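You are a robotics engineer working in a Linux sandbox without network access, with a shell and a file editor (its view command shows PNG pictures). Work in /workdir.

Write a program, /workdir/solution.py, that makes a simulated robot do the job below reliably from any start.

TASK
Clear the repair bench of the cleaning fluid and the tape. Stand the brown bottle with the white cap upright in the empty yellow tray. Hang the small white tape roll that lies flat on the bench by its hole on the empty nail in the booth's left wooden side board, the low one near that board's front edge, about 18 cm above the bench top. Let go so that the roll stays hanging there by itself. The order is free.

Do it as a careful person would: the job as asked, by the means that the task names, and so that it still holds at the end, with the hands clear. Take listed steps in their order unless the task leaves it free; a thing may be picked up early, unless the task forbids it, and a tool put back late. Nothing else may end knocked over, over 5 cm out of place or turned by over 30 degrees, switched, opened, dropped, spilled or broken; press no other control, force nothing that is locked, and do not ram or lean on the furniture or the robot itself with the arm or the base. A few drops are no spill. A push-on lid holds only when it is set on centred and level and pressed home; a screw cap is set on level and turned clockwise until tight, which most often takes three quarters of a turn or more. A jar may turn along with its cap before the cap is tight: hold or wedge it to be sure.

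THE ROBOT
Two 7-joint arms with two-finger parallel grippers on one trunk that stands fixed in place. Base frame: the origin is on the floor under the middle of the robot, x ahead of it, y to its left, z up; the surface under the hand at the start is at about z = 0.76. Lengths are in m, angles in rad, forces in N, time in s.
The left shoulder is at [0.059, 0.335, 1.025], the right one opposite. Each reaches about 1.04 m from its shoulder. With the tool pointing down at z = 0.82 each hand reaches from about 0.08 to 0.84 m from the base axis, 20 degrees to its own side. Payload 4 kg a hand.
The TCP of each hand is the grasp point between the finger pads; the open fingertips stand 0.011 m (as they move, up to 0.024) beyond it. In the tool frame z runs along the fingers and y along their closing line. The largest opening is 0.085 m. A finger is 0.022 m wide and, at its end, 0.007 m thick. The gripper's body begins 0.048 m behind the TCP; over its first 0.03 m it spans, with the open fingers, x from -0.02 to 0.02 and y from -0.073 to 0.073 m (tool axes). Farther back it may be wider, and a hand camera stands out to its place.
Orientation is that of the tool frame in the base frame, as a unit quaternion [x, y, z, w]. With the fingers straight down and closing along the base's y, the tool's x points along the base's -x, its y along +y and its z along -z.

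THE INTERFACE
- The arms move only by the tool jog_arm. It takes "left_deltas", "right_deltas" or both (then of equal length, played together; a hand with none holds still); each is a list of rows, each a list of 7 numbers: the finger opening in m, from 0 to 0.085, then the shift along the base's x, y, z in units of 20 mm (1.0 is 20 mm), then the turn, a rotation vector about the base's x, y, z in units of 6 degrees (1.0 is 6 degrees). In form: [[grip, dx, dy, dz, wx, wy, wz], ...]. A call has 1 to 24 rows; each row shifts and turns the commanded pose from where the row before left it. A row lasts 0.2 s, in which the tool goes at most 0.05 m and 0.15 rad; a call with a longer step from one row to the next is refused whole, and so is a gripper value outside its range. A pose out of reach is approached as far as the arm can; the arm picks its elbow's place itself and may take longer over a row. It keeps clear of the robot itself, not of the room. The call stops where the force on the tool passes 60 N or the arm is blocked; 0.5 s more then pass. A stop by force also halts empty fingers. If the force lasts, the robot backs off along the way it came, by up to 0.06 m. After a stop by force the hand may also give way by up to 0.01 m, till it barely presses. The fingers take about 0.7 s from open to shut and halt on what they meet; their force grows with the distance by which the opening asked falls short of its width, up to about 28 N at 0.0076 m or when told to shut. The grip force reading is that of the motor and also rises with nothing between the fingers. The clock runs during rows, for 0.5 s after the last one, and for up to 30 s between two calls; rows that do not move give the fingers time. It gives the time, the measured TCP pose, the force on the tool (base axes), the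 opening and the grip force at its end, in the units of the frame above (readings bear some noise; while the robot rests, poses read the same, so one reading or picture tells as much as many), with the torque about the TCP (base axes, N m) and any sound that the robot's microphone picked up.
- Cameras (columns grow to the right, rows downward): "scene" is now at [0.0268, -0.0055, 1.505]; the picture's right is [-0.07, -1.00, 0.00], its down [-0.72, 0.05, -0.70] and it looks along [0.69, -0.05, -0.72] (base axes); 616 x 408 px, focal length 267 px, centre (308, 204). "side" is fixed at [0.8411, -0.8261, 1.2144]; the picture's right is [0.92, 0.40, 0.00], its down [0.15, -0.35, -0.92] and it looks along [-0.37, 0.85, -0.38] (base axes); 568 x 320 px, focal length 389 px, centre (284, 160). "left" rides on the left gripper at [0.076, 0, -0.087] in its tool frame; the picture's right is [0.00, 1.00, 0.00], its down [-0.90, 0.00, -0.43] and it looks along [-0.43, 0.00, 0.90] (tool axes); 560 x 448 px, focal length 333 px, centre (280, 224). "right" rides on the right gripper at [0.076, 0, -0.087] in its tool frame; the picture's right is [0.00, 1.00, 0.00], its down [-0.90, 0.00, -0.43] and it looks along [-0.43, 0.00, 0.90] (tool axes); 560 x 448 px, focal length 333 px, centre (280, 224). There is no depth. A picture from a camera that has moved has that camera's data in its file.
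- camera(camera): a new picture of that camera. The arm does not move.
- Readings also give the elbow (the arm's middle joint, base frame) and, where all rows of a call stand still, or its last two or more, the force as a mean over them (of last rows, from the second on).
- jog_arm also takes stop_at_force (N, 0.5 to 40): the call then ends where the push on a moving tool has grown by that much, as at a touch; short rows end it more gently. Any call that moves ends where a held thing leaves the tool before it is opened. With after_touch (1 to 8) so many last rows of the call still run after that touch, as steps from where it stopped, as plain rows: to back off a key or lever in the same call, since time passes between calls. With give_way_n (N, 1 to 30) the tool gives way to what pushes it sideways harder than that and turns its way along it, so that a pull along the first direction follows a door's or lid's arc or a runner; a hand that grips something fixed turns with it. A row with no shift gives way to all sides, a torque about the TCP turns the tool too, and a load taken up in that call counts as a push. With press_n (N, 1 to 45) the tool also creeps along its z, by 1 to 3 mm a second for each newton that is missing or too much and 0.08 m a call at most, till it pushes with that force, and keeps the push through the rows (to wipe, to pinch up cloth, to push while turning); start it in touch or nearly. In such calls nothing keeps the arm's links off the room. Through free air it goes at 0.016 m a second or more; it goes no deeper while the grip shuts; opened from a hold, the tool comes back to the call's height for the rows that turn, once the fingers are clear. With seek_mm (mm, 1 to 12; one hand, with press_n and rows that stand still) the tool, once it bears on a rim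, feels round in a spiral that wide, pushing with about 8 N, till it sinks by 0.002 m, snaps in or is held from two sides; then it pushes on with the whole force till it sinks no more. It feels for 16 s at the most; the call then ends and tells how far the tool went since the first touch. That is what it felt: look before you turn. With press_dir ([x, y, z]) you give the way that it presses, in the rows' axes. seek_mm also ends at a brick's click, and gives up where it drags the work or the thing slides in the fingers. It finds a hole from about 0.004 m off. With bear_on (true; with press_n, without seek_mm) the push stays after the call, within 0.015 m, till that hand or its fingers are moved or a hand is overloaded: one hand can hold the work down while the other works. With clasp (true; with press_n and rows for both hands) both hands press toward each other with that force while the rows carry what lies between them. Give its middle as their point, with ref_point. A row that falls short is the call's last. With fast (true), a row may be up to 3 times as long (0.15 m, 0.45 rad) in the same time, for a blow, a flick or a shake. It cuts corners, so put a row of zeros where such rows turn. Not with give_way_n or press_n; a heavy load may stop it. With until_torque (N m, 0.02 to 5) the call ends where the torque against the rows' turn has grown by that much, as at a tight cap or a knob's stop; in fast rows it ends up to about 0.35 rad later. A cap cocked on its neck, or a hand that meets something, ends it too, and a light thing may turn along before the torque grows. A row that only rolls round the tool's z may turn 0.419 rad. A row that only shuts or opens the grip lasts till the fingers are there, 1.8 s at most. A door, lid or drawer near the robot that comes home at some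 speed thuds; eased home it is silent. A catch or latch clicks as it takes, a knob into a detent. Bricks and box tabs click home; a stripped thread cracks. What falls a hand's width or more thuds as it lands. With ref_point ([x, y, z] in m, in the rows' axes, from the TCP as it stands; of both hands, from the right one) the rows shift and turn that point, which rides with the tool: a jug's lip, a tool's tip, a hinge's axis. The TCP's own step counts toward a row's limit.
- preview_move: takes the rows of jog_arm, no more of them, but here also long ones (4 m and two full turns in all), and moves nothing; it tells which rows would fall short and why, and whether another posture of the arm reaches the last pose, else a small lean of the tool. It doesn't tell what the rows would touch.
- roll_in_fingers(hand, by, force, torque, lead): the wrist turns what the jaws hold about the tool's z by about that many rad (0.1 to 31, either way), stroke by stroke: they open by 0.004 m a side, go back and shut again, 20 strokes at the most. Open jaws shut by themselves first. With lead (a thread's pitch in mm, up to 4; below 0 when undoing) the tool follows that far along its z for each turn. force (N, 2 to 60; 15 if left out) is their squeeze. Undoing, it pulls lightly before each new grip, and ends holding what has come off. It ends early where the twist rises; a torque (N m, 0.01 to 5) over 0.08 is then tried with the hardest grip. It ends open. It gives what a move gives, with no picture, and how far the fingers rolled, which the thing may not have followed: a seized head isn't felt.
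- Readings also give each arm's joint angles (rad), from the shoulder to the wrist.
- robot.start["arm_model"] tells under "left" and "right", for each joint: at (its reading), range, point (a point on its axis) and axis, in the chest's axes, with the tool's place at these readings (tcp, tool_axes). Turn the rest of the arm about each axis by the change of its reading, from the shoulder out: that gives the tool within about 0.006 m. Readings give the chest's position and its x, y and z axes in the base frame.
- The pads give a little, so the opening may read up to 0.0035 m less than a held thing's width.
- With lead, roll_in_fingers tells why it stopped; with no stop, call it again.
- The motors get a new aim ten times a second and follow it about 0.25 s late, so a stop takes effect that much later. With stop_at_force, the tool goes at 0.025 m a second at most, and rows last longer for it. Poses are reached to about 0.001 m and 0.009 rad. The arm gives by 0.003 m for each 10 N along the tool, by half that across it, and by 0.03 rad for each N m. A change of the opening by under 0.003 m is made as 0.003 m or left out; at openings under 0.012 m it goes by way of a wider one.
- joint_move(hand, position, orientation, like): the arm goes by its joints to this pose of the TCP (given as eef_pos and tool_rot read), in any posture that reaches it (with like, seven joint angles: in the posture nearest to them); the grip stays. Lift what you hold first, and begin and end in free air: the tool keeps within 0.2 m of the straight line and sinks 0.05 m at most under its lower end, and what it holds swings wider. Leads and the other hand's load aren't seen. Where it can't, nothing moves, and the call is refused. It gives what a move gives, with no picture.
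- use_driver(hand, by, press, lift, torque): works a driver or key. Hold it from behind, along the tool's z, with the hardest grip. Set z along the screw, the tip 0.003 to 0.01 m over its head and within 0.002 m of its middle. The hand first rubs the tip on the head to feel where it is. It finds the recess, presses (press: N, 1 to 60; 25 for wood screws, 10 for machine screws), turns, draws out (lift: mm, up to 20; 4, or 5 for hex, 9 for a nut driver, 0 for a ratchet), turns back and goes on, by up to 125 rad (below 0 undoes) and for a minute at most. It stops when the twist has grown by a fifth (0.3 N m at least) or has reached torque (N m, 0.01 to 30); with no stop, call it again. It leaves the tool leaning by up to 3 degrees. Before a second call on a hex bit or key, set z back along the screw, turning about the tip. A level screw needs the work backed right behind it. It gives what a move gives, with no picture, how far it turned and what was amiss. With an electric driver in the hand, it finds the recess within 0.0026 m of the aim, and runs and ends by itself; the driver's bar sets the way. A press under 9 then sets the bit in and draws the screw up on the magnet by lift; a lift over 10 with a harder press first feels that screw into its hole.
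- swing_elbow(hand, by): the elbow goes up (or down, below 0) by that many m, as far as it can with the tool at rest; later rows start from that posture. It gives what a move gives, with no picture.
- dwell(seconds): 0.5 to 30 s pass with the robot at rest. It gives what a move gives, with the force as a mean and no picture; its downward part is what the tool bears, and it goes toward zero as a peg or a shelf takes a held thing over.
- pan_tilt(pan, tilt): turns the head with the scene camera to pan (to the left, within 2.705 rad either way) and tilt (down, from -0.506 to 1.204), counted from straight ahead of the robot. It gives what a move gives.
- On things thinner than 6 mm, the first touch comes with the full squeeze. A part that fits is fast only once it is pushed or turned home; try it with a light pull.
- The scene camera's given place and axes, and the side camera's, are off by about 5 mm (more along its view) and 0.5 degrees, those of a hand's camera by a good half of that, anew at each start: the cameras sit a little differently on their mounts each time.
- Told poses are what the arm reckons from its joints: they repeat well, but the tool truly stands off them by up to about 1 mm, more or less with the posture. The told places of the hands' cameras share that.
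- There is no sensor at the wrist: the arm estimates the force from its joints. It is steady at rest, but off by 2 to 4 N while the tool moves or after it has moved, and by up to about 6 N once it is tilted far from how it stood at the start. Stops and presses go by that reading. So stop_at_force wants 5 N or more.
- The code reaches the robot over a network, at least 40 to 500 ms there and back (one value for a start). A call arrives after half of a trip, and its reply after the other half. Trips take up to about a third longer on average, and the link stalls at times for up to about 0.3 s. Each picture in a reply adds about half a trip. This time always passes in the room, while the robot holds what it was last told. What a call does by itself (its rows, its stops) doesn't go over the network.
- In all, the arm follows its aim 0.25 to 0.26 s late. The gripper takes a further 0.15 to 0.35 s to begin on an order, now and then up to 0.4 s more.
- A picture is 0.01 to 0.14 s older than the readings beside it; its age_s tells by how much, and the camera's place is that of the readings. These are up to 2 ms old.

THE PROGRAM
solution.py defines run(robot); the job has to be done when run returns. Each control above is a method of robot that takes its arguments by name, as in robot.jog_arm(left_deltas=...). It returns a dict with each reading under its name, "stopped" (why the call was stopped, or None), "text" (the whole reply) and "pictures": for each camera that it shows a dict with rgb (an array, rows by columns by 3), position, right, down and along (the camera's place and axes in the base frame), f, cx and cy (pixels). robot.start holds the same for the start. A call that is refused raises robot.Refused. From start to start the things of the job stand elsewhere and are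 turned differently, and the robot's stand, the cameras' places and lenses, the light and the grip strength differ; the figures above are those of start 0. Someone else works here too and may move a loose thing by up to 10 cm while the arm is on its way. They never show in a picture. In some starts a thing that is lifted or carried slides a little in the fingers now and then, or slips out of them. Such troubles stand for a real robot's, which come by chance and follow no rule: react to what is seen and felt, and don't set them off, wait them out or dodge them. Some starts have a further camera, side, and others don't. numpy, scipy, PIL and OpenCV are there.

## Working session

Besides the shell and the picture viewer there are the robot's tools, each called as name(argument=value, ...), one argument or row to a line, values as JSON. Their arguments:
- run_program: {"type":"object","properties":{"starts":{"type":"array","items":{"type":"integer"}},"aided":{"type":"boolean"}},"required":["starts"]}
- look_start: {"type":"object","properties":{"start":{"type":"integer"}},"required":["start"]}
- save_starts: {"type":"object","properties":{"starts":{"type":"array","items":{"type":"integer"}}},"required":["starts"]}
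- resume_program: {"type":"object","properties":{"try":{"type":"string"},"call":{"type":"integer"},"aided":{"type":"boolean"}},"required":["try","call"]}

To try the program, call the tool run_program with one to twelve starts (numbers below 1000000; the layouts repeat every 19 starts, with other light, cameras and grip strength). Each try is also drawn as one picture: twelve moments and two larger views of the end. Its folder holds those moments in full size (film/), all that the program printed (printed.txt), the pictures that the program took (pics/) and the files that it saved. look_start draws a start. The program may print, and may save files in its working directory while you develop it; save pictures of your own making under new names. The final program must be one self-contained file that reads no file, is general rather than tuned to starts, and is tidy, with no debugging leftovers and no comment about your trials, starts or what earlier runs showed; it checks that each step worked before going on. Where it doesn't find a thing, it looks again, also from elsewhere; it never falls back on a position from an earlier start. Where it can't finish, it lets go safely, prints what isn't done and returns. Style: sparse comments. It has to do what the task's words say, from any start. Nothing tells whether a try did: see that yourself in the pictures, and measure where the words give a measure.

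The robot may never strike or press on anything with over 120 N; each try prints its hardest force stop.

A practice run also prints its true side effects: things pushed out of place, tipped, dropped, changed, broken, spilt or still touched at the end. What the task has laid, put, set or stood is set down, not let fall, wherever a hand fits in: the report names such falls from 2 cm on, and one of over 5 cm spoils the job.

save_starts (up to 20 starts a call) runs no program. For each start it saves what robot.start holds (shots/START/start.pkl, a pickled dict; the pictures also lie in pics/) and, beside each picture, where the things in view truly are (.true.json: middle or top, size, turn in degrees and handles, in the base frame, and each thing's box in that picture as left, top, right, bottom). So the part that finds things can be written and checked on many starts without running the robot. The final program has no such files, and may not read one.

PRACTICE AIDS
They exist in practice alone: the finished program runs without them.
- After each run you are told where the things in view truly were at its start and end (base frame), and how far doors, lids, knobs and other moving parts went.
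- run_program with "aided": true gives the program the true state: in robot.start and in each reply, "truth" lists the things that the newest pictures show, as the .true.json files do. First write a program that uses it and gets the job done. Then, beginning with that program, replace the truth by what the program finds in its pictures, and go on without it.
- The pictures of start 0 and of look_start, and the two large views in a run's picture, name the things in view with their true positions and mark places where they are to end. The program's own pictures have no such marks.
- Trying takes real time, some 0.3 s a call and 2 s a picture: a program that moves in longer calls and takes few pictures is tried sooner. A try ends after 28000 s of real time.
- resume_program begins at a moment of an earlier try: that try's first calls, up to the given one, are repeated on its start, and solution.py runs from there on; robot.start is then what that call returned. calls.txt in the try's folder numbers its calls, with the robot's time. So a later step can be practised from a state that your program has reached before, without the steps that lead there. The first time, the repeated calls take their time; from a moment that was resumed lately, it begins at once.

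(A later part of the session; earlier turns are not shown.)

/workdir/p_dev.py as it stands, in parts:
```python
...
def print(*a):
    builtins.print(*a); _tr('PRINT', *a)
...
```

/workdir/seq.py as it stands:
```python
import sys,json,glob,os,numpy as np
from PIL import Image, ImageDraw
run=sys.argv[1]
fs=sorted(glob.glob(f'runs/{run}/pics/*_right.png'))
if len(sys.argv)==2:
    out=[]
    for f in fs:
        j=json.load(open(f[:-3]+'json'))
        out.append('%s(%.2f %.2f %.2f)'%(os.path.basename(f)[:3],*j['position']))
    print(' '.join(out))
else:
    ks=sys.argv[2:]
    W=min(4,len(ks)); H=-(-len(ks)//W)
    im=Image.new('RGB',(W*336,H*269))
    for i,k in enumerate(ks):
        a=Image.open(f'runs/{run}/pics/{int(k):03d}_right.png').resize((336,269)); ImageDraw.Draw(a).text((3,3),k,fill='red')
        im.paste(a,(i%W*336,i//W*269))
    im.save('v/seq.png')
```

run_program(
  starts=[131,134,135,136,137,138,139,140,141,142,143,144],
  aided=false,
)

```text
start 131: the program ran to its end; ended at 155 s after 113 calls; force stops 0; side effects: none; picture: runs/017_start131/film.png
truly, at the start (base frame, m): solvent bottle middle [0.676, 0.015, 0.818], turned 161.0 degrees; yellow parts tray top [0.667, -0.218, 0.763], turned -177.0 degrees; paper tape roll middle [0.425, 0.0, 0.767], turned -90.0 degrees; paper tape roll nail top [0.641, 0.235, 0.936], turned 0.0 degrees; charging lead middle [0.584, 0.236, 1.068]; charging lead middle [0.583, 0.218, 1.067]; charging lead plug middle [0.583, 0.236, 0.922], turned 3.0 degrees; charging lead plug middle [0.581, 0.218, 0.919], turned 0.0 degrees; string middle [0.599, 0.248, 0.927]; broken headset band middle [0.63, 0.192, 1.064], turned -90.0 degrees; earbud middle [0.671, 0.167, 1.019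], turned 117.0 degrees; earbud cord middle [0.67, 0.168, 1.117]; charging lead middle [0.705, 0.178, 1.001]; charging lead middle [0.718, 0.198, 1.004]; charging lead middle [0.723, 0.237, 0.993]; charging lead middle [0.727, 0.225, 1.001]
truly, at the end (base frame, m): solvent bottle middle [0.667, -0.22, 0.822], turned 157.0 degrees; yellow parts tray top [0.667, -0.218, 0.763], turned -177.0 degrees; paper tape roll middle [0.641, 0.235, 0.923], turned 180.0 degrees; paper tape roll nail top [0.641, 0.235, 0.936], turned 0.0 degrees; solvent bottle cap middle [0.667, -0.22, 0.873], turned 157.0 degrees; data cable middle [0.55, -0.107, 0.762]; charging lead middle [0.584, 0.236, 1.068]; parts tray middle [0.667, -0.218, 0.77], turned -177.0 degrees; charging lead middle [0.583, 0.218, 1.067]; earbud middle [0.671, 0.167, 1.019], turned 117.0 degrees; tweezer leg middle [0.692, -0.101, 0.764], turned to -0.0 degrees (shut 0.0, open 3.0); earbud cord middle [0.67, 0.168, 1.117]; broken headset band middle [0.63, 0.192, 1.064], turned -90.0 degrees; tweezers middle [0.697, -0.088, 0.761], turned 68.0 degrees; speaker module middle [0.701, -0.152, 0.763], turned -155.0 degrees; sim tray middle [0.613, -0.304, 0.761], turned -169.0 degrees
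truly, parts that move: soldering station dial turns from 0 (shut) to 140 (open) degrees: 0 at the start, 0 to 0 on the way, 0 at the end; tweezer leg turns from 0 (shut) to 3 (open) degrees: -0 at the start, -0 to -0 on the way, -0 at the end; display flex connector turns from 0 (shut) to 115 (open) degrees: -0 at the start, -0 to -0 on the way, -0 at the end; battery flex connector turns from 0 (shut) to 115 (open) degrees: -0 at the start, -0 to -0 on the way, -0 at the end
The bottle stands in the tray.
The tape roll hangs on the nail.

start 134: the program ran to its end; ended at 219 s after 154 calls; force stops 0; side effects: none; picture: runs/017_start134/film.png
truly, at the start (base frame, m): solvent bottle middle [0.67, 0.078, 0.818], turned -72.0 degrees; yellow parts tray top [0.717, -0.218, 0.763], turned -177.0 degrees; paper tape roll middle [0.475, 0.0, 0.767], turned -90.0 degrees; paper tape roll nail top [0.691, 0.235, 0.936], turned 0.0 degrees; charging lead middle [0.633, 0.218, 1.067]; charging lead middle [0.634, 0.236, 1.068]; broken headset band middle [0.68, 0.192, 1.064], turned -90.0 degrees; charging lead plug middle [0.631, 0.218, 0.919], turned 0.0 degrees; charging lead plug middle [0.633, 0.236, 0.922], turned 3.0 degrees; string middle [0.649, 0.248, 0.927]; earbud cord middle [0.72, 0.168, 1.117]; earbud middle [0.721, 0.167, 1.019], turned 117.0 degrees; charging lead middle [0.755, 0.178, 1.001]; solvent bottle cap middle [0.67, 0.078, 0.869], turned -72.0 degrees; charging lead middle [0.768, 0.198, 1.004]; charging lead middle [0.779, 0.168, 1.031]
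truly, at the end (base frame, m): solvent bottle middle [0.716, -0.219, 0.822], turned -72.0 degrees; yellow parts tray top [0.717, -0.218, 0.763], turned -177.0 degrees; paper tape roll middle [0.692, 0.235, 0.923], turned 0.0 degrees; paper tape roll nail top [0.691, 0.235, 0.936], turned 0.0 degrees; solvent bottle cap middle [0.716, -0.219, 0.873], turned -72.0 degrees; data cable middle [0.6, -0.107, 0.762]; parts tray middle [0.717, -0.218, 0.77], turned -177.0 degrees; broken headset band middle [0.68, 0.192, 1.064], turned -90.0 degrees; earbud middle [0.721, 0.167, 1.019], turned 117.0 degrees; charging lead middle [0.633, 0.218, 1.067]; earbud cord middle [0.72, 0.168, 1.117]; tweezer leg middle [0.742, -0.101, 0.764], turned to -0.0 degrees (shut 0.0, open 3.0); charging lead middle [0.634, 0.236, 1.068]; tweezers middle [0.747, -0.088, 0.761], turned 68.0 degrees; speaker module middle [0.751, -0.152, 0.763], turned -155.0 degrees; data cable USB plug middle [0.604, -0.381, 0.764], turned -90.0 degrees
truly, parts that move: tweezer leg turns from 0 (shut) to 3 (open) degrees: -0 at the start, -0 to -0 on the way, -0 at the end; soldering station dial turns from 0 (shut) to 140 (open) degrees: 0 at the start, 0 to 0 on the way, 0 at the end; display flex connector turns from 0 (shut) to 115 (open) degrees: -0 at the start, -0 to -0 on the way, -0 at the end
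Trying again: it slipped out of the fingers
Trying again: it slipped out of the fingers
Trying again: it slipped out of the fingers
The bottle stands in the tray.
The tape roll hangs on the nail.

start 135: the program ran to its end; ended at 193 s after 139 calls; force stops 0; side effects: none; picture: runs/017_start135/film.png
truly, at the start (base frame, m): solvent bottle middle [0.917, 0.072, 0.818], turned -90.0 degrees; yellow parts tray top [0.544, -0.207, 0.763], turned 64.0 degrees; paper tape roll middle [0.525, -0.05, 0.767], turned -90.0 degrees; paper tape roll nail top [0.741, 0.185, 0.936], turned 0.0 degrees; charging lead middle [0.683, 0.168, 1.067]; charging lead middle [0.684, 0.186, 1.068]; broken headset band middle [0.73, 0.142, 1.064], turned -90.0 degrees; charging lead plug middle [0.681, 0.168, 0.919], turned 0.0 degrees; charging lead plug middle [0.683, 0.186, 0.922], turned 3.0 degrees; string middle [0.699, 0.198, 0.927]; earbud cord middle [0.77, 0.118, 1.117]; earbud middle [0.771, 0.117, 1.019], turned 117.0 degrees; parts tray middle [0.544, -0.207, 0.77], turned 64.0 degrees; charging lead middle [0.805, 0.128, 1.001]; data cable middle [0.65, -0.157, 0.762]; charging lead middle [0.818, 0.148, 1.004]
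truly, at the end (base frame, m): solvent bottle middle [0.542, -0.207, 0.822], turned -85.0 degrees; yellow parts tray top [0.544, -0.207, 0.763], turned 64.0 degrees; paper tape roll middle [0.742, 0.185, 0.923], turned 0.0 degrees; paper tape roll nail top [0.741, 0.185, 0.936], turned 0.0 degrees; solvent bottle cap middle [0.542, -0.207, 0.873], turned -85.0 degrees; parts tray middle [0.544, -0.207, 0.77], turned 64.0 degrees; data cable middle [0.65, -0.157, 0.762]; charging lead middle [0.683, 0.168, 1.067]; broken headset band middle [0.73, 0.142, 1.064], turned -90.0 degrees; charging lead middle [0.684, 0.186, 1.068]; earbud middle [0.771, 0.117, 1.019], turned 117.0 degrees; earbud cord middle [0.77, 0.118, 1.117]; charging lead plug middle [0.681, 0.168, 0.919], turned 0.0 degrees; charging lead plug middle [0.683, 0.186, 0.922], turned 3.0 degrees; charging lead middle [0.805, 0.128, 1.001]; string middle [0.699, 0.198, 0.927]
truly, parts that move: tweezer leg turns from 0 (shut) to 3 (open) degrees: -0 at the start, -0 to -0 on the way, -0 at the end; display flex connector turns from 0 (shut) to 115 (open) degrees: -0 at the start, -0 to -0 on the way, -0 at the end; soldering station dial turns from 0 (shut) to 140 (open) degrees: 0 at the start, 0 to 0 on the way, 0 at the end
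Trying again: the bottle has slid in the fingers
The bottle stands in the tray.
The tape roll hangs on the nail.

start 136: the program ran to its end; ended at 141 s after 100 calls; force stops 0; side effects: none; picture: runs/017_start136/film.png
truly, at the start (base frame, m): solvent bottle middle [0.867, 0.122, 0.818], turned -90.0 degrees; yellow parts tray top [0.518, -0.095, 0.763], turned -168.0 degrees; paper tape roll middle [0.475, 0.0, 0.767], turned -90.0 degrees; paper tape roll nail top [0.691, 0.235, 0.936], turned 0.0 degrees; charging lead middle [0.633, 0.218, 1.067]; charging lead middle [0.634, 0.236, 1.068]; broken headset band middle [0.68, 0.192, 1.064], turned -90.0 degrees; charging lead plug middle [0.631, 0.218, 0.919], turned 0.0 degrees; charging lead plug middle [0.633, 0.236, 0.922], turned 3.0 degrees; string middle [0.649, 0.248, 0.927]; earbud cord middle [0.72, 0.168, 1.117]; earbud middle [0.721, 0.167, 1.019], turned 117.0 degrees; charging lead middle [0.755, 0.179, 1.001]; parts tray middle [0.518, -0.095, 0.77], turned -168.0 degrees; charging lead middle [0.768, 0.198, 1.004]; charging lead middle [0.779, 0.169, 1.031]
truly, at the end (base frame, m): solvent bottle middle [0.518, -0.097, 0.822], turned -91.0 degrees; yellow parts tray top [0.518, -0.095, 0.763], turned -168.0 degrees; paper tape roll middle [0.692, 0.235, 0.923], turned 3.0 degrees; paper tape roll nail top [0.691, 0.235, 0.936], turned 0.0 degrees; solvent bottle cap middle [0.518, -0.097, 0.873], turned -91.0 degrees; parts tray middle [0.518, -0.095, 0.77], turned -168.0 degrees; data cable middle [0.6, -0.107, 0.762]; broken headset band middle [0.68, 0.192, 1.064], turned -90.0 degrees; earbud middle [0.721, 0.167, 1.019], turned 117.0 degrees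; charging lead middle [0.633, 0.218, 1.067]; earbud cord middle [0.72, 0.168, 1.117]; tweezer leg middle [0.742, -0.101, 0.764], turned to -0.0 degrees (shut 0.0, open 3.0); charging lead middle [0.634, 0.236, 1.068]; tweezers middle [0.747, -0.088, 0.761], turned 68.0 degrees; speaker module middle [0.751, -0.152, 0.763], turned -155.0 degrees; data cable USB plug middle [0.604, -0.381, 0.764], turned -90.0 degrees
truly, parts that move: tweezer leg turns from 0 (shut) to 3 (open) degrees: -0 at the start, -0 to -0 on the way, -0 at the end; soldering station dial turns from 0 (shut) to 140 (open) degrees: 0 at the start, 0 to 0 on the way, 0 at the end; display flex connector turns from 0 (shut) to 115 (open) degrees: -0 at the start, -0 to -0 on the way, -0 at the end
The bottle stands in the tray.
The tape roll hangs on the nail.

start 137: the program ran to its end; ended at 261 s after 163 calls; force stops 0; side effects: none; picture: runs/017_start137/film.png
truly, at the start (base frame, m): solvent bottle middle [0.68, 0.094, 0.818], turned -19.0 degrees; yellow parts tray top [0.519, -0.056, 0.763], turned -171.0 degrees; paper tape roll middle [0.475, 0.05, 0.767], turned -90.0 degrees; paper tape roll nail top [0.691, 0.285, 0.936], turned 0.0 degrees; charging lead middle [0.633, 0.268, 1.067]; charging lead middle [0.634, 0.286, 1.068]; broken headset band middle [0.68, 0.242, 1.064], turned -90.0 degrees; charging lead plug middle [0.631, 0.268, 0.919], turned 0.0 degrees; charging lead plug middle [0.633, 0.286, 0.922], turned 3.0 degrees; earbud cord middle [0.72, 0.218, 1.117]; string middle [0.649, 0.298, 0.927]; earbud middle [0.721, 0.217, 1.019], turned 117.0 degrees; parts tray middle [0.519, -0.056, 0.77], turned -171.0 degrees; charging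 lead middle [0.755, 0.228, 1.001]; data cable middle [0.6, -0.057, 0.762]; charging lead middle [0.768, 0.248, 1.004]
truly, at the end (base frame, m): solvent bottle middle [0.518, -0.057, 0.822], turned -30.0 degrees; yellow parts tray top [0.519, -0.056, 0.763], turned -171.0 degrees; paper tape roll middle [0.692, 0.285, 0.923], turned -179.0 degrees; paper tape roll nail top [0.691, 0.285, 0.936], turned 0.0 degrees; solvent bottle cap middle [0.518, -0.057, 0.873], turned -30.0 degrees; parts tray middle [0.519, -0.056, 0.77], turned -171.0 degrees; data cable middle [0.6, -0.057, 0.762]; charging lead middle [0.634, 0.286, 1.068]; data cable USB plug middle [0.604, -0.331, 0.764], turned -90.0 degrees; charging lead middle [0.633, 0.268, 1.067]; stencil pouch middle [0.719, -0.24, 0.761], turned -179.0 degrees; speaker module middle [0.751, -0.102, 0.763], turned -155.0 degrees; soldering station middle [0.711, -0.312, 0.783], turned -90.0 degrees; tweezer leg middle [0.742, -0.051, 0.764], turned to -0.0 degrees (shut 0.0, open 3.0); tweezers middle [0.747, -0.038, 0.761], turned 68.0 degrees; pry spatula middle [0.766, -0.099, 0.76], turned -161.0 degrees
truly, parts that move: soldering station dial turns from 0 (shut) to 140 (open) degrees: 0 at the start, 0 to 0 on the way, 0 at the end; tweezer leg turns from 0 (shut) to 3 (open) degrees: -0 at the start, -0 to -0 on the way, -0 at the end; display flex connector turns from 0 (shut) to 115 (open) degrees: -0 at the start, -0 to -0 on the way, -0 at the end
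Trying again: the bottle has slid in the fingers
Trying again: it slipped out of the fingers
The bottle stands in the tray.
The tape roll hangs on the nail.

start 138: the program ran to its end; ended at 131 s after 97 calls; force stops 0; side effects: none; picture: runs/017_start138/film.png
truly, at the start (base frame, m): solvent bottle middle [0.741, -0.01, 0.818], turned 161.0 degrees; yellow parts tray top [0.767, -0.268, 0.763], turned -177.0 degrees; paper tape roll middle [0.525, -0.05, 0.767], turned -90.0 degrees; paper tape roll nail top [0.741, 0.185, 0.936], turned 0.0 degrees; charging lead middle [0.684, 0.186, 1.068]; charging lead middle [0.683, 0.168, 1.067]; charging lead plug middle [0.683, 0.186, 0.922], turned 3.0 degrees; charging lead plug middle [0.681, 0.168, 0.919], turned 0.0 degrees; string middle [0.699, 0.198, 0.927]; broken headset band middle [0.73, 0.142, 1.064], turned -90.0 degrees; earbud middle [0.771, 0.117, 1.019], turned 117.0 degrees; earbud cord middle [0.77, 0.118, 1.117]; charging lead middle [0.805, 0.128, 1.001]; charging lead middle [0.823, 0.187, 0.993]; charging lead middle [0.818, 0.148, 1.004]; charging lead middle [0.827, 0.175, 1.001]
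truly, at the end (base frame, m): solvent bottle middle [0.768, -0.27, 0.822], turned 161.0 degrees; yellow parts tray top [0.767, -0.268, 0.763], turned -177.0 degrees; paper tape roll middle [0.741, 0.185, 0.923], turned -66.0 degrees; paper tape roll nail top [0.741, 0.185, 0.936], turned 0.0 degrees; data cable middle [0.65, -0.157, 0.762]; solvent bottle cap middle [0.768, -0.27, 0.873], turned 161.0 degrees; charging lead middle [0.683, 0.168, 1.067]; broken headset band middle [0.73, 0.142, 1.064], turned -90.0 degrees; charging lead middle [0.684, 0.186, 1.068]; earbud middle [0.771, 0.117, 1.019], turned 117.0 degrees; earbud cord middle [0.77, 0.118, 1.117]; charging lead plug middle [0.681, 0.168, 0.919], turned 0.0 degrees; charging lead plug middle [0.683, 0.186, 0.922], turned 3.0 degrees; charging lead middle [0.805, 0.128, 1.001]; string middle [0.699, 0.198, 0.927]; tweezer leg middle [0.792, -0.151, 0.764], turned to -0.0 degrees (shut 0.0, open 3.0)
truly, parts that move: tweezer leg turns from 0 (shut) to 3 (open) degrees: -0 at the start, -0 to -0 on the way, -0 at the end; display flex connector turns from 0 (shut) to 115 (open) degrees: -0 at the start, -0 to -0 on the way, -0 at the end; battery flex connector turns from 0 (shut) to 115 (open) degrees: -0 at the start, -0 to -0 on the way, -0 at the end; soldering station dial turns from 0 (shut) to 140 (open) degrees: 0 at the start, 0 to 0 on the way, 0 at the end
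The bottle stands in the tray.
The tape roll hangs on the nail.

start 139: the program ran to its end; ended at 160 s after 99 calls; force stops 0; side effects: none; picture: runs/017_start139/film.png
truly, at the start (base frame, m): solvent bottle middle [0.867, 0.122, 0.818], turned -90.0 degrees; yellow parts tray top [0.482, -0.265, 0.763], turned 165.0 degrees; paper tape roll middle [0.475, 0.0, 0.767], turned -90.0 degrees; paper tape roll nail top [0.691, 0.235, 0.936], turned 0.0 degrees; charging lead middle [0.633, 0.218, 1.067]; charging lead middle [0.634, 0.236, 1.068]; broken headset band middle [0.68, 0.192, 1.064], turned -90.0 degrees; charging lead plug middle [0.631, 0.218, 0.919], turned 0.0 degrees; charging lead plug middle [0.633, 0.236, 0.922], turned 3.0 degrees; string middle [0.649, 0.248, 0.927]; earbud cord middle [0.72, 0.168, 1.117]; earbud middle [0.721, 0.167, 1.019], turned 117.0 degrees; charging lead middle [0.755, 0.178, 1.001]; parts tray middle [0.482, -0.265, 0.77], turned 165.0 degrees; data cable middle [0.6, -0.107, 0.762]; charging lead middle [0.768, 0.198, 1.004]
truly, at the end (base frame, m): solvent bottle middle [0.48, -0.266, 0.822], turned -85.0 degrees; yellow parts tray top [0.482, -0.265, 0.763], turned 165.0 degrees; paper tape roll middle [0.691, 0.235, 0.923], turned 180.0 degrees; paper tape roll nail top [0.691, 0.235, 0.936], turned 0.0 degrees; solvent bottle cap middle [0.48, -0.266, 0.873], turned -85.0 degrees; data cable middle [0.6, -0.107, 0.762]; parts tray middle [0.482, -0.265, 0.77], turned 165.0 degrees; broken headset band middle [0.68, 0.192, 1.064], turned -90.0 degrees; earbud middle [0.721, 0.167, 1.019], turned 117.0 degrees; charging lead middle [0.633, 0.218, 1.067]; earbud cord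 middle [0.72, 0.168, 1.117]; charging lead middle [0.634, 0.236, 1.068]; tweezer leg middle [0.742, -0.101, 0.764], turned to -0.0 degrees (shut 0.0, open 3.0); tweezers middle [0.747, -0.088, 0.761], turned 68.0 degrees; speaker module middle [0.751, -0.152, 0.763], turned -155.0 degrees; data cable USB plug middle [0.604, -0.381, 0.764], turned -90.0 degrees
truly, parts that move: tweezer leg turns from 0 (shut) to 3 (open) degrees: -0 at the start, -0 to -0 on the way, -0 at the end; soldering station dial turns from 0 (shut) to 140 (open) degrees: 0 at the start, 0 to 0 on the way, 0 at the end; display flex connector turns from 0 (shut) to 115 (open) degrees: -0 at the start, -0 to -0 on the way, -0 at the end; battery flex connector turns from 0 (shut) to 115 (open) degrees: -0 at the start, -0 to -0 on the way, -0 at the end
The bottle stands in the tray.
The tape roll hangs on the nail.

start 140: the program ran to its end; ended at 126 s after 83 calls; force stops 0; side effects: none; picture: runs/017_start140/film.png
truly, at the start (base frame, m): solvent bottle middle [0.711, -0.024, 0.818], turned 36.0 degrees; yellow parts tray top [0.524, -0.303, 0.763], turned -54.0 degrees; paper tape roll middle [0.475, -0.05, 0.767], turned -90.0 degrees; paper tape roll nail top [0.691, 0.185, 0.936], turned 0.0 degrees; charging lead middle [0.633, 0.168, 1.067]; charging lead middle [0.634, 0.186, 1.068]; broken headset band middle [0.68, 0.142, 1.064], turned -90.0 degrees; charging lead plug middle [0.631, 0.168, 0.919], turned 0.0 degrees; charging lead plug middle [0.633, 0.186, 0.922], turned 3.0 degrees; string middle [0.649, 0.198, 0.927]; earbud cord middle [0.72, 0.118, 1.117]; earbud middle [0.721, 0.117, 1.019], turned 117.0 degrees; charging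 lead middle [0.755, 0.129, 1.001]; charging lead middle [0.768, 0.148, 1.004]; charging lead middle [0.779, 0.119, 1.031]; charging lead middle [0.773, 0.187, 0.993]
truly, at the end (base frame, m): solvent bottle middle [0.526, -0.306, 0.822], turned 34.0 degrees; yellow parts tray top [0.524, -0.303, 0.763], turned -54.0 degrees; paper tape roll middle [0.475, -0.05, 0.767], turned -90.0 degrees; paper tape roll nail top [0.691, 0.185, 0.936], turned 0.0 degrees; solvent bottle cap middle [0.526, -0.306, 0.873], turned 34.0 degrees; data cable middle [0.6, -0.157, 0.762]; broken headset band middle [0.68, 0.142, 1.064], turned -90.0 degrees; charging lead middle [0.633, 0.168, 1.067]; parts tray middle [0.524, -0.303, 0.77], turned -54.0 degrees; earbud middle [0.721, 0.117, 1.019], turned 117.0 degrees; earbud cord middle [0.72, 0.118, 1.117]; charging lead middle [0.634, 0.186, 1.068]; charging lead plug middle [0.631, 0.168, 0.919], turned 0.0 degrees; charging lead middle [0.755, 0.129, 1.001]; charging lead plug middle [0.633, 0.186, 0.922], turned 3.0 degrees; charging lead middle [0.779, 0.119, 1.031]
truly, parts that move: tweezer leg turns from 0 (shut) to 3 (open) degrees: -0 at the start, -0 to -0 on the way, -0 at the end; display flex connector turns from 0 (shut) to 115 (open) degrees: -0 at the start, -0 to -0 on the way, -0 at the end; battery flex connector turns from 0 (shut) to 115 (open) degrees: -0 at the start, -0 to -0 on the way, -0 at the end; soldering station dial turns from 0 (shut) to 140 (open) degrees: 0 at the start, 0 to 0 on the way, 0 at the end
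Trying again: the arm fell short of its aim
Trying again: the arm fell short of its aim
Trying again: the arm fell short of its aim
The bottle stands in the tray.
Not done: the tape roll is not on the nail.

start 141: the program ran to its end; ended at 158 s after 99 calls; force stops 0; side effects: none; picture: runs/017_start141/film.png
truly, at the start (base frame, m): solvent bottle middle [0.817, 0.122, 0.818], turned -90.0 degrees; yellow parts tray top [0.462, -0.111, 0.763], turned -150.0 degrees; paper tape roll middle [0.425, 0.0, 0.767], turned -90.0 degrees; paper tape roll nail top [0.641, 0.235, 0.936], turned 0.0 degrees; charging lead middle [0.584, 0.236, 1.068]; charging lead middle [0.583, 0.218, 1.067]; broken headset band middle [0.63, 0.192, 1.064], turned -90.0 degrees; charging lead plug middle [0.583, 0.236, 0.922], turned 3.0 degrees; charging lead plug middle [0.581, 0.218, 0.919], turned 0.0 degrees; earbud cord middle [0.67, 0.168, 1.117]; earbud middle [0.671, 0.167, 1.019], turned 117.0 degrees; charging lead middle [0.723, 0.237, 0.993]; charging lead middle [0.705, 0.178, 1.001]; charging lead middle [0.718, 0.198, 1.004]; charging lead middle [0.727, 0.225, 1.001]; charging lead middle [0.727, 0.21, 1.003]
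truly, at the end (base frame, m): solvent bottle middle [0.46, -0.111, 0.822], turned -91.0 degrees; yellow parts tray top [0.462, -0.111, 0.763], turned -150.0 degrees; paper tape roll middle [0.641, 0.235, 0.923], turned 180.0 degrees; paper tape roll nail top [0.641, 0.235, 0.936], turned 0.0 degrees; solvent bottle cap middle [0.46, -0.111, 0.873], turned -91.0 degrees; parts tray middle [0.462, -0.111, 0.77], turned -150.0 degrees; data cable middle [0.55, -0.107, 0.762]; charging lead middle [0.584, 0.236, 1.068]; charging lead middle [0.583, 0.218, 1.067]; earbud middle [0.671, 0.167, 1.019], turned 117.0 degrees; tweezer leg middle [0.692, -0.101, 0.764], turned to -0.0 degrees (shut 0.0, open 3.0); earbud cord middle [0.67, 0.168, 1.117]; broken headset band middle [0.63, 0.192, 1.064], turned -90.0 degrees; tweezers middle [0.697, -0.088, 0.761], turned 68.0 degrees; speaker module middle [0.701, -0.152, 0.763], turned -155.0 degrees; sim tray middle [0.613, -0.304, 0.761], turned -169.0 degrees
truly, parts that move: tweezer leg turns from 0 (shut) to 3 (open) degrees: -0 at the start, -0 to -0 on the way, -0 at the end; soldering station dial turns from 0 (shut) to 140 (open) degrees: 0 at the start, 0 to 0 on the way, 0 at the end
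The bottle stands in the tray.
The tape roll hangs on the nail.

start 142: the program ran to its end; ended at 160 s after 110 calls; force stops 0; side effects: none; picture: runs/017_start142/film.png
truly, at the start (base frame, m): solvent bottle middle [0.767, 0.122, 0.818], turned -90.0 degrees; yellow parts tray top [0.575, -0.116, 0.763], turned -89.0 degrees; paper tape roll middle [0.375, 0.0, 0.767], turned -90.0 degrees; paper tape roll nail top [0.591, 0.235, 0.936], turned 0.0 degrees; charging lead middle [0.533, 0.218, 1.067]; charging lead middle [0.534, 0.236, 1.068]; broken headset band middle [0.58, 0.192, 1.064], turned -90.0 degrees; earbud cord middle [0.62, 0.168, 1.117]; charging lead plug middle [0.533, 0.236, 0.922], turned 3.0 degrees; charging lead plug middle [0.531, 0.218, 0.919], turned 0.0 degrees; earbud middle [0.621, 0.167, 1.019], turned 117.0 degrees; string middle [0.549, 0.248, 0.927]; charging lead middle [0.655, 0.178, 1.001]; data cable middle [0.5, -0.107, 0.762]; parts tray middle [0.575, -0.116, 0.77], turned -89.0 degrees; charging lead middle [0.668, 0.198, 1.004]
truly, at the end (base frame, m): solvent bottle middle [0.573, -0.118, 0.822], turned -90.0 degrees; yellow parts tray top [0.575, -0.116, 0.763], turned -89.0 degrees; paper tape roll middle [0.591, 0.235, 0.923], turned 0.0 degrees; paper tape roll nail top [0.591, 0.235, 0.936], turned 0.0 degrees; solvent bottle cap middle [0.573, -0.118, 0.873], turned -90.0 degrees; data cable middle [0.5, -0.107, 0.762]; charging lead middle [0.534, 0.236, 1.068]; parts tray middle [0.575, -0.116, 0.77], turned -89.0 degrees; charging lead middle [0.533, 0.218, 1.067]; tweezer leg middle [0.642, -0.101, 0.764], turned to -0.0 degrees (shut 0.0, open 3.0); earbud middle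 [0.621, 0.167, 1.019], turned 117.0 degrees; speaker module middle [0.651, -0.152, 0.763], turned -155.0 degrees; tweezers middle [0.647, -0.088, 0.761], turned 68.0 degrees; earbud cord middle [0.62, 0.168, 1.117]; broken headset band middle [0.58, 0.192, 1.064], turned -90.0 degrees; pry spatula middle [0.666, -0.149, 0.76], turned -161.0 degrees
truly, parts that move: soldering station dial turns from 0 (shut) to 140 (open) degrees: 0 at the start, 0 to 0 on the way, 0 at the end; tweezer leg turns from 0 (shut) to 3 (open) degrees: -0 at the start, -0 to -0 on the way, -0 at the end
The bottle stands in the tray.
The tape roll hangs on the nail.

start 143: the program ran to its end; ended at 137 s after 99 calls; force stops 0; side effects: none; picture: runs/017_start143/film.png
truly, at the start (base frame, m): solvent bottle middle [0.867, 0.172, 0.818], turned -90.0 degrees; yellow parts tray top [0.529, -0.207, 0.763], turned -64.0 degrees; paper tape roll middle [0.475, 0.05, 0.767], turned -90.0 degrees; paper tape roll nail top [0.691, 0.285, 0.936], turned 0.0 degrees; charging lead middle [0.633, 0.268, 1.067]; charging lead middle [0.634, 0.286, 1.068]; broken headset band middle [0.68, 0.242, 1.064], turned -90.0 degrees; charging lead plug middle [0.631, 0.268, 0.919], turned 0.0 degrees; charging lead plug middle [0.633, 0.286, 0.922], turned 3.0 degrees; earbud cord middle [0.72, 0.218, 1.117]; string middle [0.649, 0.298, 0.927]; earbud middle [0.721, 0.217, 1.019], turned 117.0 degrees; parts tray middle [0.529, -0.207, 0.77], turned -64.0 degrees; charging lead middle [0.755, 0.228, 1.001]; charging lead middle [0.768, 0.248, 1.004]; data cable middle [0.6, -0.057, 0.762]
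truly, at the end (base frame, m): solvent bottle middle [0.53, -0.208, 0.822], turned -86.0 degrees; yellow parts tray top [0.529, -0.207, 0.763], turned -64.0 degrees; paper tape roll middle [0.691, 0.285, 0.923], turned -179.0 degrees; paper tape roll nail top [0.691, 0.285, 0.936], turned 0.0 degrees; solvent bottle cap middle [0.53, -0.208, 0.873], turned -86.0 degrees; parts tray middle [0.529, -0.207, 0.77], turned -64.0 degrees; data cable middle [0.6, -0.057, 0.762]; charging lead middle [0.634, 0.286, 1.068]; data cable USB plug middle [0.604, -0.331, 0.764], turned -90.0 degrees; charging lead middle [0.633, 0.268, 1.067]; stencil pouch middle [0.719, -0.24, 0.761], turned -179.0 degrees; speaker module middle [0.751, -0.102, 0.763], turned -155.0 degrees; soldering station middle [0.711, -0.312, 0.783], turned -90.0 degrees; tweezer leg middle [0.742, -0.051, 0.764], turned to -0.0 degrees (shut 0.0, open 3.0); tweezers middle [0.747, -0.038, 0.761], turned 68.0 degrees; pry spatula middle [0.766, -0.099, 0.76], turned -161.0 degrees
truly, parts that move: soldering station dial turns from 0 (shut) to 140 (open) degrees: 0 at the start, 0 to 0 on the way, 0 at the end; tweezer leg turns from 0 (shut) to 3 (open) degrees: -0 at the start, -0 to -0 on the way, -0 at the end; display flex connector turns from 0 (shut) to 115 (open) degrees: -0 at the start, -0 to -0 on the way, -0 at the end
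The bottle stands in the tray.
The tape roll hangs on the nail.

start 144: the program ran to its end; ended at 141 s after 97 calls; force stops 0; side effects: none; picture: runs/017_start144/film.png
truly, at the start (base frame, m): solvent bottle middle [0.701, 0.027, 0.818], turned -140.0 degrees; yellow parts tray top [0.717, -0.268, 0.763], turned -177.0 degrees; paper tape roll middle [0.475, -0.05, 0.767], turned -90.0 degrees; paper tape roll nail top [0.691, 0.185, 0.936], turned 0.0 degrees; charging lead middle [0.634, 0.186, 1.068]; charging lead middle [0.633, 0.168, 1.067]; charging lead plug middle [0.633, 0.186, 0.922], turned 3.0 degrees; broken headset band middle [0.68, 0.142, 1.064], turned -90.0 degrees; string middle [0.649, 0.198, 0.927]; charging lead plug middle [0.631, 0.168, 0.919], turned 0.0 degrees; earbud cord middle [0.72, 0.118, 1.117]; earbud middle [0.721, 0.117, 1.019], turned 117.0 degrees; charging lead middle [0.755, 0.128, 1.001]; charging lead middle [0.773, 0.187, 0.993]; charging lead middle [0.768, 0.148, 1.004]; charging lead middle [0.777, 0.175, 1.001]
truly, at the end (base frame, m): solvent bottle middle [0.717, -0.269, 0.822], turned -140.0 degrees; yellow parts tray top [0.717, -0.268, 0.763], turned -177.0 degrees; paper tape roll middle [0.691, 0.185, 0.923], turned -178.0 degrees; paper tape roll nail top [0.691, 0.185, 0.936], turned 0.0 degrees; solvent bottle cap middle [0.717, -0.269, 0.873], turned -140.0 degrees; data cable middle [0.6, -0.157, 0.762]; broken headset band middle [0.68, 0.142, 1.064], turned -90.0 degrees; charging lead middle [0.633, 0.168, 1.067]; earbud middle [0.721, 0.117, 1.019], turned 117.0 degrees; earbud cord middle [0.72, 0.118, 1.117]; charging lead middle [0.634, 0.186, 1.068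]; charging lead plug middle [0.631, 0.168, 0.919], turned 0.0 degrees; charging lead middle [0.755, 0.128, 1.001]; charging lead plug middle [0.633, 0.186, 0.922], turned 3.0 degrees; charging lead middle [0.779, 0.118, 1.031]; tweezer leg middle [0.742, -0.151, 0.764], turned to -0.0 degrees (shut 0.0, open 3.0)
truly, parts that move: tweezer leg turns from 0 (shut) to 3 (open) degrees: -0 at the start, -0 to -0 on the way, -0 at the end; display flex connector turns from 0 (shut) to 115 (open) degrees: -0 at the start, -0 to -0 on the way, -0 at the end; soldering station dial turns from 0 (shut) to 140 (open) degrees: 0 at the start, 0 to 0 on the way, 0 at the end
The bottle stands in the tray.
The tape roll hangs on the nail.
```

View /workdir/runs/017_start140/film.png

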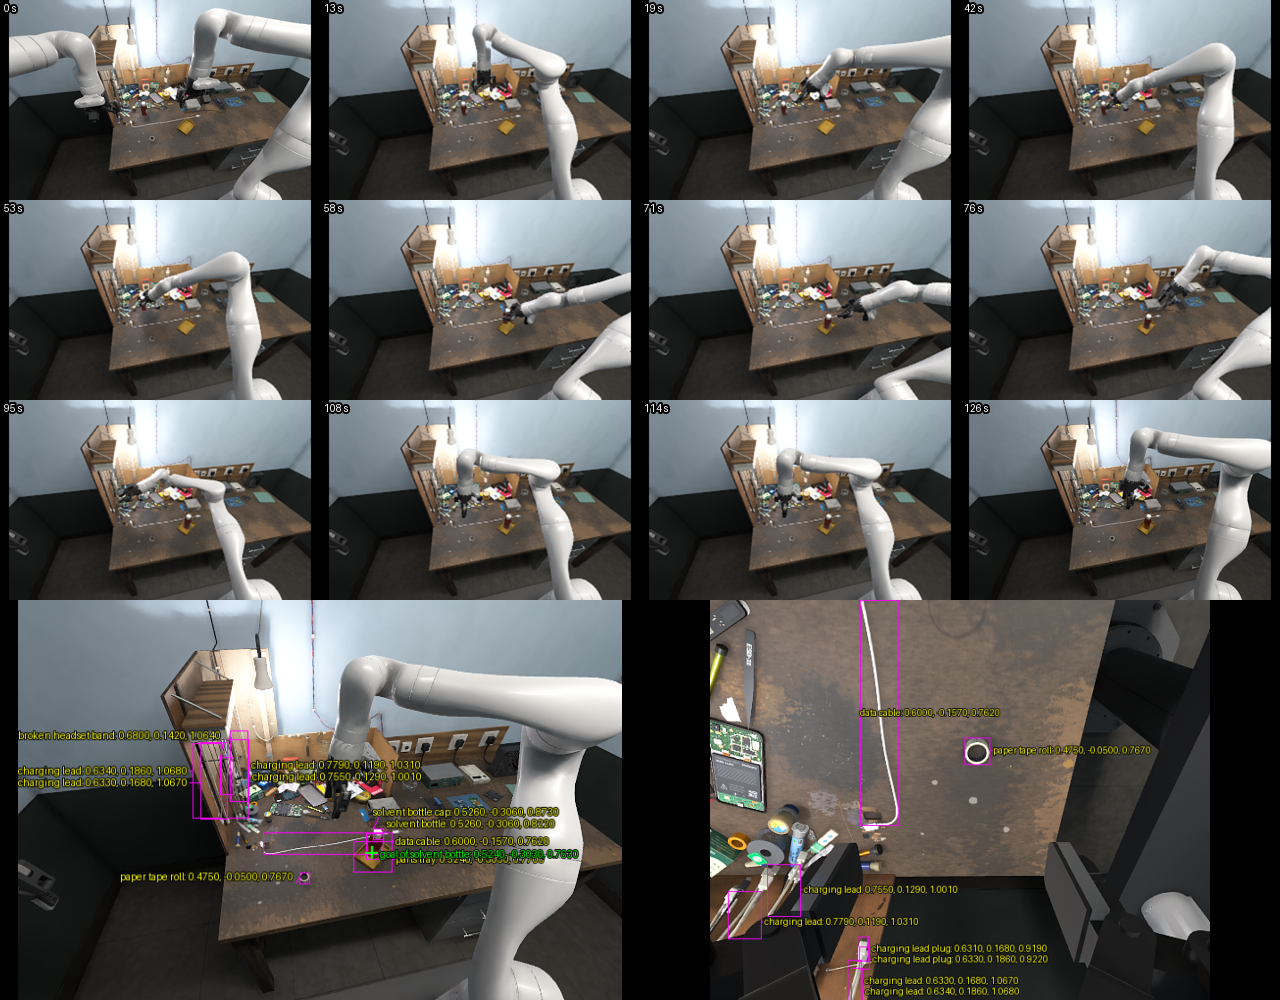

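```bash
cd /workdir && python3 seq.py 017_start140; tail -45 runs/017_start140/calls.txt | tr '\n' ';'; cat runs/017_start140/printed.txt; cat p_dev.py
```

```text
000(0.32 -0.23 1.21) 004(0.38 -0.10 1.11) 006(0.50 -0.05 1.14) 009(0.68 -0.14 1.13) 011(0.52 -0.24 1.12) 014(0.50 -0.21 1.08) 016(0.65 -0.21 1.01) 018(0.60 -0.22 1.01) 024(0.56 -0.18 0.96) 026(0.59 -0.15 0.92) 029(0.60 -0.14 0.90) 031(0.61 -0.13 0.88) 034(0.62 -0.12 0.86) 036(0.63 -0.11 0.85) 040(0.63 -0.11 0.90) 044(0.44 -0.39 0.90) 046(0.44 -0.39 0.88) 049(0.44 -0.39 0.85) 055(0.41 -0.42 1.04) 057(0.51 -0.48 1.04) 062(0.61 -0.04 0.95) 065(0.68 -0.05 1.02) 067(0.75 -0.04 0.95) 070(0.70 0.00 0.93) 072(0.65 0.01 0.93) 080(0.53 -0.10 1.06) 087(0.53 -0.11 1.06) 094(0.53 -0.11 1.06) 097(0.41 -0.43 1.05) 099(0.51 -0.48 1.05)
39 65.0 s jog_arm;40 65.2 s camera;41 66.9 s jog_arm;42 69.5 s jog_arm;43 70.8 s jog_arm;44 72.0 s jog_arm;45 72.2 s camera;46 74.2 s jog_arm;47 74.3 s camera;48 76.1 s jog_arm;49 79.1 s jog_arm;50 80.3 s jog_arm;51 80.5 s camera;52 82.2 s jog_arm;53 82.3 s camera;54 84.0 s jog_arm;55 84.2 s camera;56 94.8 s jog_arm;57 94.9 s camera;58 96.4 s jog_arm;59 96.5 s camera;60 98.2 s jog_arm;61 99.5 s jog_arm;62 102.4 s jog_arm;63 103.2 s jog_arm;64 104.5 s jog_arm;65 105.3 s jog_arm;66 105.5 s camera;67 106.9 s jog_arm;68 107.8 s jog_arm;69 108.6 s jog_arm;70 109.9 s jog_arm;71 110.7 s jog_arm;72 110.9 s camera;73 112.3 s jog_arm;74 113.1 s jog_arm;75 114.0 s jog_arm;76 115.6 s jog_arm;77 116.5 s jog_arm;78 116.6 s camera;79 120.2 s jog_arm;80 120.3 s camera;81 123.0 s jog_arm;82 123.2 s camera;83 125.7 s jog_arm;Trying again: the arm fell short of its aim
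Trying again: the arm fell short of its aim
Trying again: the arm fell short of its aim
The bottle stands in the tray.
Not done: the tape roll is not on the nail.


# ---- development wrapper ----
import pickle, builtins, traceback, time as _time
np.set_printoptions(precision=4, suppress=True, linewidth=200)
_LOG, _T = [], {}
def _tr(*a):
    with open('trace.txt', 'a') as f: builtins.print(*a, file=f)
def print(*a):
    builtins.print(*a); _tr('PRINT', *a)
def _short(x):
    if isinstance(x, Bottle): return f'Bottle({x.foot},{"up" if x.upright else round(bearing(x.axis))})'
    if isinstance(x, Tray): return f'Tray({x.middle},{x.turn:.0f})'
    if isinstance(x, (tuple, list)): return '(' + ','.join(_short(y) for y in x) + ')'
    if isinstance(x, float): return '%.3f' % x
    if isinstance(x, View): return 'V'
    if isinstance(x, np.ndarray) and x.size > 9: return str(x.shape)
    return str(x)
_depth = [0]
def _wrapf(name):
    f = globals()[name]
    def g(*a, **k):
        _depth[0] += 1
        try: r = f(*a, **k)
        finally: _depth[0] -= 1
        if not _depth[0]: _tr('   ', name, _short(r))
        return r
    globals()[name] = g
for _n in 'fit_held_bottle fit_bottle find_bottle fit_tray find_tray fit_roll find_flat_roll find_board find_nail calibrate bench_height'.split(): _wrapf(_n)
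def _wrapm(cls, name):
    f = getattr(cls, name)
    def g(self, *a, **k):
        _tr('>', name)
        r = f(self, *a, **k)
        if r is not None: _tr('<', name, _short(r))
        return r
    setattr(cls, name, g)
for _n in 'reach_bottle lift_bottle put_bottle_back set_bottle_in_tray bottle_stands_in_tray locate_nail pick_roll hang_roll roll_hangs recover lay_back right_bottle open_spot search regain_tray plan roll_in_hand'.split(): _wrapm(Job, _n)
_read, _jog, _look = Hand.read, Hand.jog, Hand.look
def _read2(self, r):
    _read(self, r)
    t = r.get('truth')
    for th in (t['things'] if isinstance(t, dict) else t or []):
        n = th['name']; p = np.array(th.get('centre', th.get('top')))
        if n in ('solvent bottle', 'yellow parts tray', 'paper tape roll', 'paper tape roll nail'):
            if n not in _T or np.linalg.norm(_T[n]['p'] - p) > .0015: _tr('        true', n, p, th.get('tilt'), th.get('yaw'))
            _T[n] = dict(th, p=p)
def _jog2(self, rows, **k):
    try: return _jog(self, rows, **k)
    finally:
        s = self.state
        _tr(f'{s["time"]:.0f}', self.p, f'{self.azimuth:.0f}/{self.pitch:.0f} w{self.width} q{np.round(s["right_joint angles"], 1)} F{s["right_contact_force"]}', 'feel' if k else '', (s['stopped'] or '')[:75], ' '.join(l for l in s['text'].split('\n') if 'sound' in l or 'hear' in l or 'short' in l))
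def _look2(self):
    v = _look(self)
    _LOG.append(dict(rgb=v.rgb, position=v.told[0], right=v.told[1][:, 0], down=v.told[1][:, 1], along=v.told[1][:, 2], f=v.f, cx=v.centre[0] + .5, cy=v.centre[1] + .5, pose=v.tool, width=v.width, mount=self.mount, tag=str(len(_LOG)), cam='right', truth={k: dict(x) for k, x in _T.items()}))
    _tr('  look', len(_LOG) - 1)
    return v
Hand.read, Hand.jog, Hand.look = _read2, _jog2, _look2
_run = run
def run(robot):
    try: _run(robot)
    finally: pickle.dump(_LOG, open('log.pkl', 'wb'))
```

```bash
cd /workdir && cat > solution.py <<'EOF'
import numpy as np
def run(robot):
    s=robot.start
    print(s['text'][:1500])
    for k in ('right_eef_pos','right_tool_rot','right_joint angles','right_elbow'): print(k,s[k])
    if 'arm_model' in s: print(s['arm_model']['right'])
EOF
cat tr.sh
```

```text
# usage: tr.sh run from to
sed -n "$2,$3p" runs/$1/trace.txt | sed -e 's/ q\[[^]]*\]//' -e 's/stopped in row \([0-9]*\) (right hand): the force on the tool changed.*/TOUCH \1/' -e 's/  */ /g' | grep -v "^> plan" | cut -c1-${4:-150}
```

resume_program(
  try="017_start140",
  call=63,
)

```text
start 140: the program ran to its end; ended at 103 s after 0 calls; force stops 0; side effects: none; picture: runs/018_start140/film.png
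truly, at the start (base frame, m): solvent bottle middle [0.711, -0.024, 0.818], turned 36.0 degrees; yellow parts tray top [0.524, -0.303, 0.763], turned -54.0 degrees; paper tape roll middle [0.475, -0.05, 0.767], turned -90.0 degrees; paper tape roll nail top [0.691, 0.185, 0.936], turned 0.0 degrees; charging lead middle [0.633, 0.168, 1.067]; charging lead middle [0.634, 0.186, 1.068]; broken headset band middle [0.68, 0.142, 1.064], turned -90.0 degrees; charging lead plug middle [0.631, 0.168, 0.919], turned 0.0 degrees; charging lead plug middle [0.633, 0.186, 0.922], turned 3.0 degrees; string middle [0.649, 0.198, 0.927]; earbud cord middle [0.72, 0.118, 1.117]; earbud middle [0.721, 0.117, 1.019], turned 117.0 degrees; charging lead middle [0.755, 0.129, 1.001]; charging lead middle [0.768, 0.148, 1.004]; charging lead middle [0.779, 0.119, 1.031]; charging lead middle [0.773, 0.187, 0.993]
truly, at the end (base frame, m): solvent bottle middle [0.526, -0.306, 0.822], turned 34.0 degrees; yellow parts tray top [0.524, -0.303, 0.763], turned -54.0 degrees; paper tape roll middle [0.475, -0.05, 0.767], turned -90.0 degrees; paper tape roll nail top [0.691, 0.185, 0.936], turned 0.0 degrees; charging lead plug middle [0.631, 0.168, 0.919], turned 0.0 degrees; charging lead middle [0.633, 0.168, 1.067]; broken headset band middle [0.68, 0.142, 1.064], turned -90.0 degrees; earbud middle [0.721, 0.117, 1.019], turned 117.0 degrees; charging lead plug middle [0.633, 0.186, 0.922], turned 3.0 degrees; charging lead middle [0.634, 0.186, 1.068]; string middle [0.649, 0.198, 0.927]; data cable plug middle [0.641, 0.083, 0.764], turned 15.0 degrees; charging lead middle [0.755, 0.129, 1.001]; data cable middle [0.6, -0.157, 0.762]; earbud cord middle [0.72, 0.118, 1.117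]; plastic shim middle [0.656, 0.108, 0.76], turned -85.0 degrees
truly, parts that move: tweezer leg turns from 0 (shut) to 3 (open) degrees: -0 at the start, -0 to -0 on the way, -0 at the end; soldering station dial turns from 0 (shut) to 140 (open) degrees: 0 at the start, 0 to 0 on the way, 0 at the end
time: 103.2
left_eef_pos: [0.3002, 0.4193, 1.1198]
left_tool_rot: [0.0, 1.0, 0.0, 0.0]
left_contact_force: [1.7, -0.1, 0.4]
left_ft_torque: [-0.09, 0.09, -0.08]
left_grip_width: 0.0851
left_grip_force: 0.0
left_joint angles: [0.977, -0.354, 0.92, 1.77, 0.281, 1.592, 3.058]
left_elbow: [-0.0132, 0.452, 1.421]
right_eef_pos: [0.5328, -0.0184, 0.9806]
right_tool_rot: [-0.676, 0.735, 0.043, 0.044]
right_contact_force: [-0.5, 0.3, 0.5]
right_ft_torque: [0.06, 0.09, 0.16]
right_grip_width: 0.06
right_grip_force: 0.1
right_joint angles: [3.06, -1.033, 1.623, 1.255, 1.004, 1.569, -2.847]
right_elbow: [0.4178, -0.3469, 1.246]
right hand out of reach, approached as far as the arm can: row 1 (row 1: joint 1 at its end (1 is at the shoulder); short by 0.016 m and 0.122 rad)
right joints allow a turn about the tool's z of: [0.175, -5.934]
chest position: [-0.0002, 0.0, 1.0249]
chest axes: [[1.0, 0.0, 0.0], [0.0, 1.0, 0.0], [0.0, 0.0, 1.0]]
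head pan, tilt: [-0.195, 0.737]
right_eef_pos [0.5328, -0.0184, 0.9806]
right_tool_rot [-0.676, 0.735, 0.043, 0.044]
right_joint angles [3.06, -1.033, 1.623, 1.255, 1.004, 1.569, -2.847]
right_elbow [0.4178, -0.3469, 1.246]
{'at': [2.27992, -0.47246, 1.43204, 1.54881, 0.47054, 1.65248, 2.31972], 'range': [[-3.05433, 3.05433], [-2.19911, 2.19911], [-3.05433, 3.05433], [0.03491, 2.53073], [-3.05433, 3.05433], [-2.04204, 2.04204], [-3.05433, 3.05433]], 'point': [[0.06, -0.33, -0.1284], [0.0641, -0.3265, 0.0], [0.1313, -0.395, 0.1873], [0.1893, -0.464, 0.3775], [0.3262, -0.308, 0.3976], [0.3979, -0.2305, 0.4063], [0.398, -0.2304, 0.2389]], 'axis': [[0.0, 0.0, 1.0], [-0.7589, -0.6512, 0.0], [-0.2964, 0.3454, -0.8904], [-0.6792, 0.5793, 0.4507], [-0.6778, -0.7306, -0.0825], [-0.733, 0.6802, -0.0012], [-0.0014, 0.0002, 1.0]], 'slides': [False, False, False, False, False, False, False], 'tcp': [0.3982, -0.2305, 0.0968], 'tool_axes': [[-1.0, -0.0009, -0.0014], [-0.0009, 1.0, -0.0002], [0.0014, -0.0002, -1.0]]}
```

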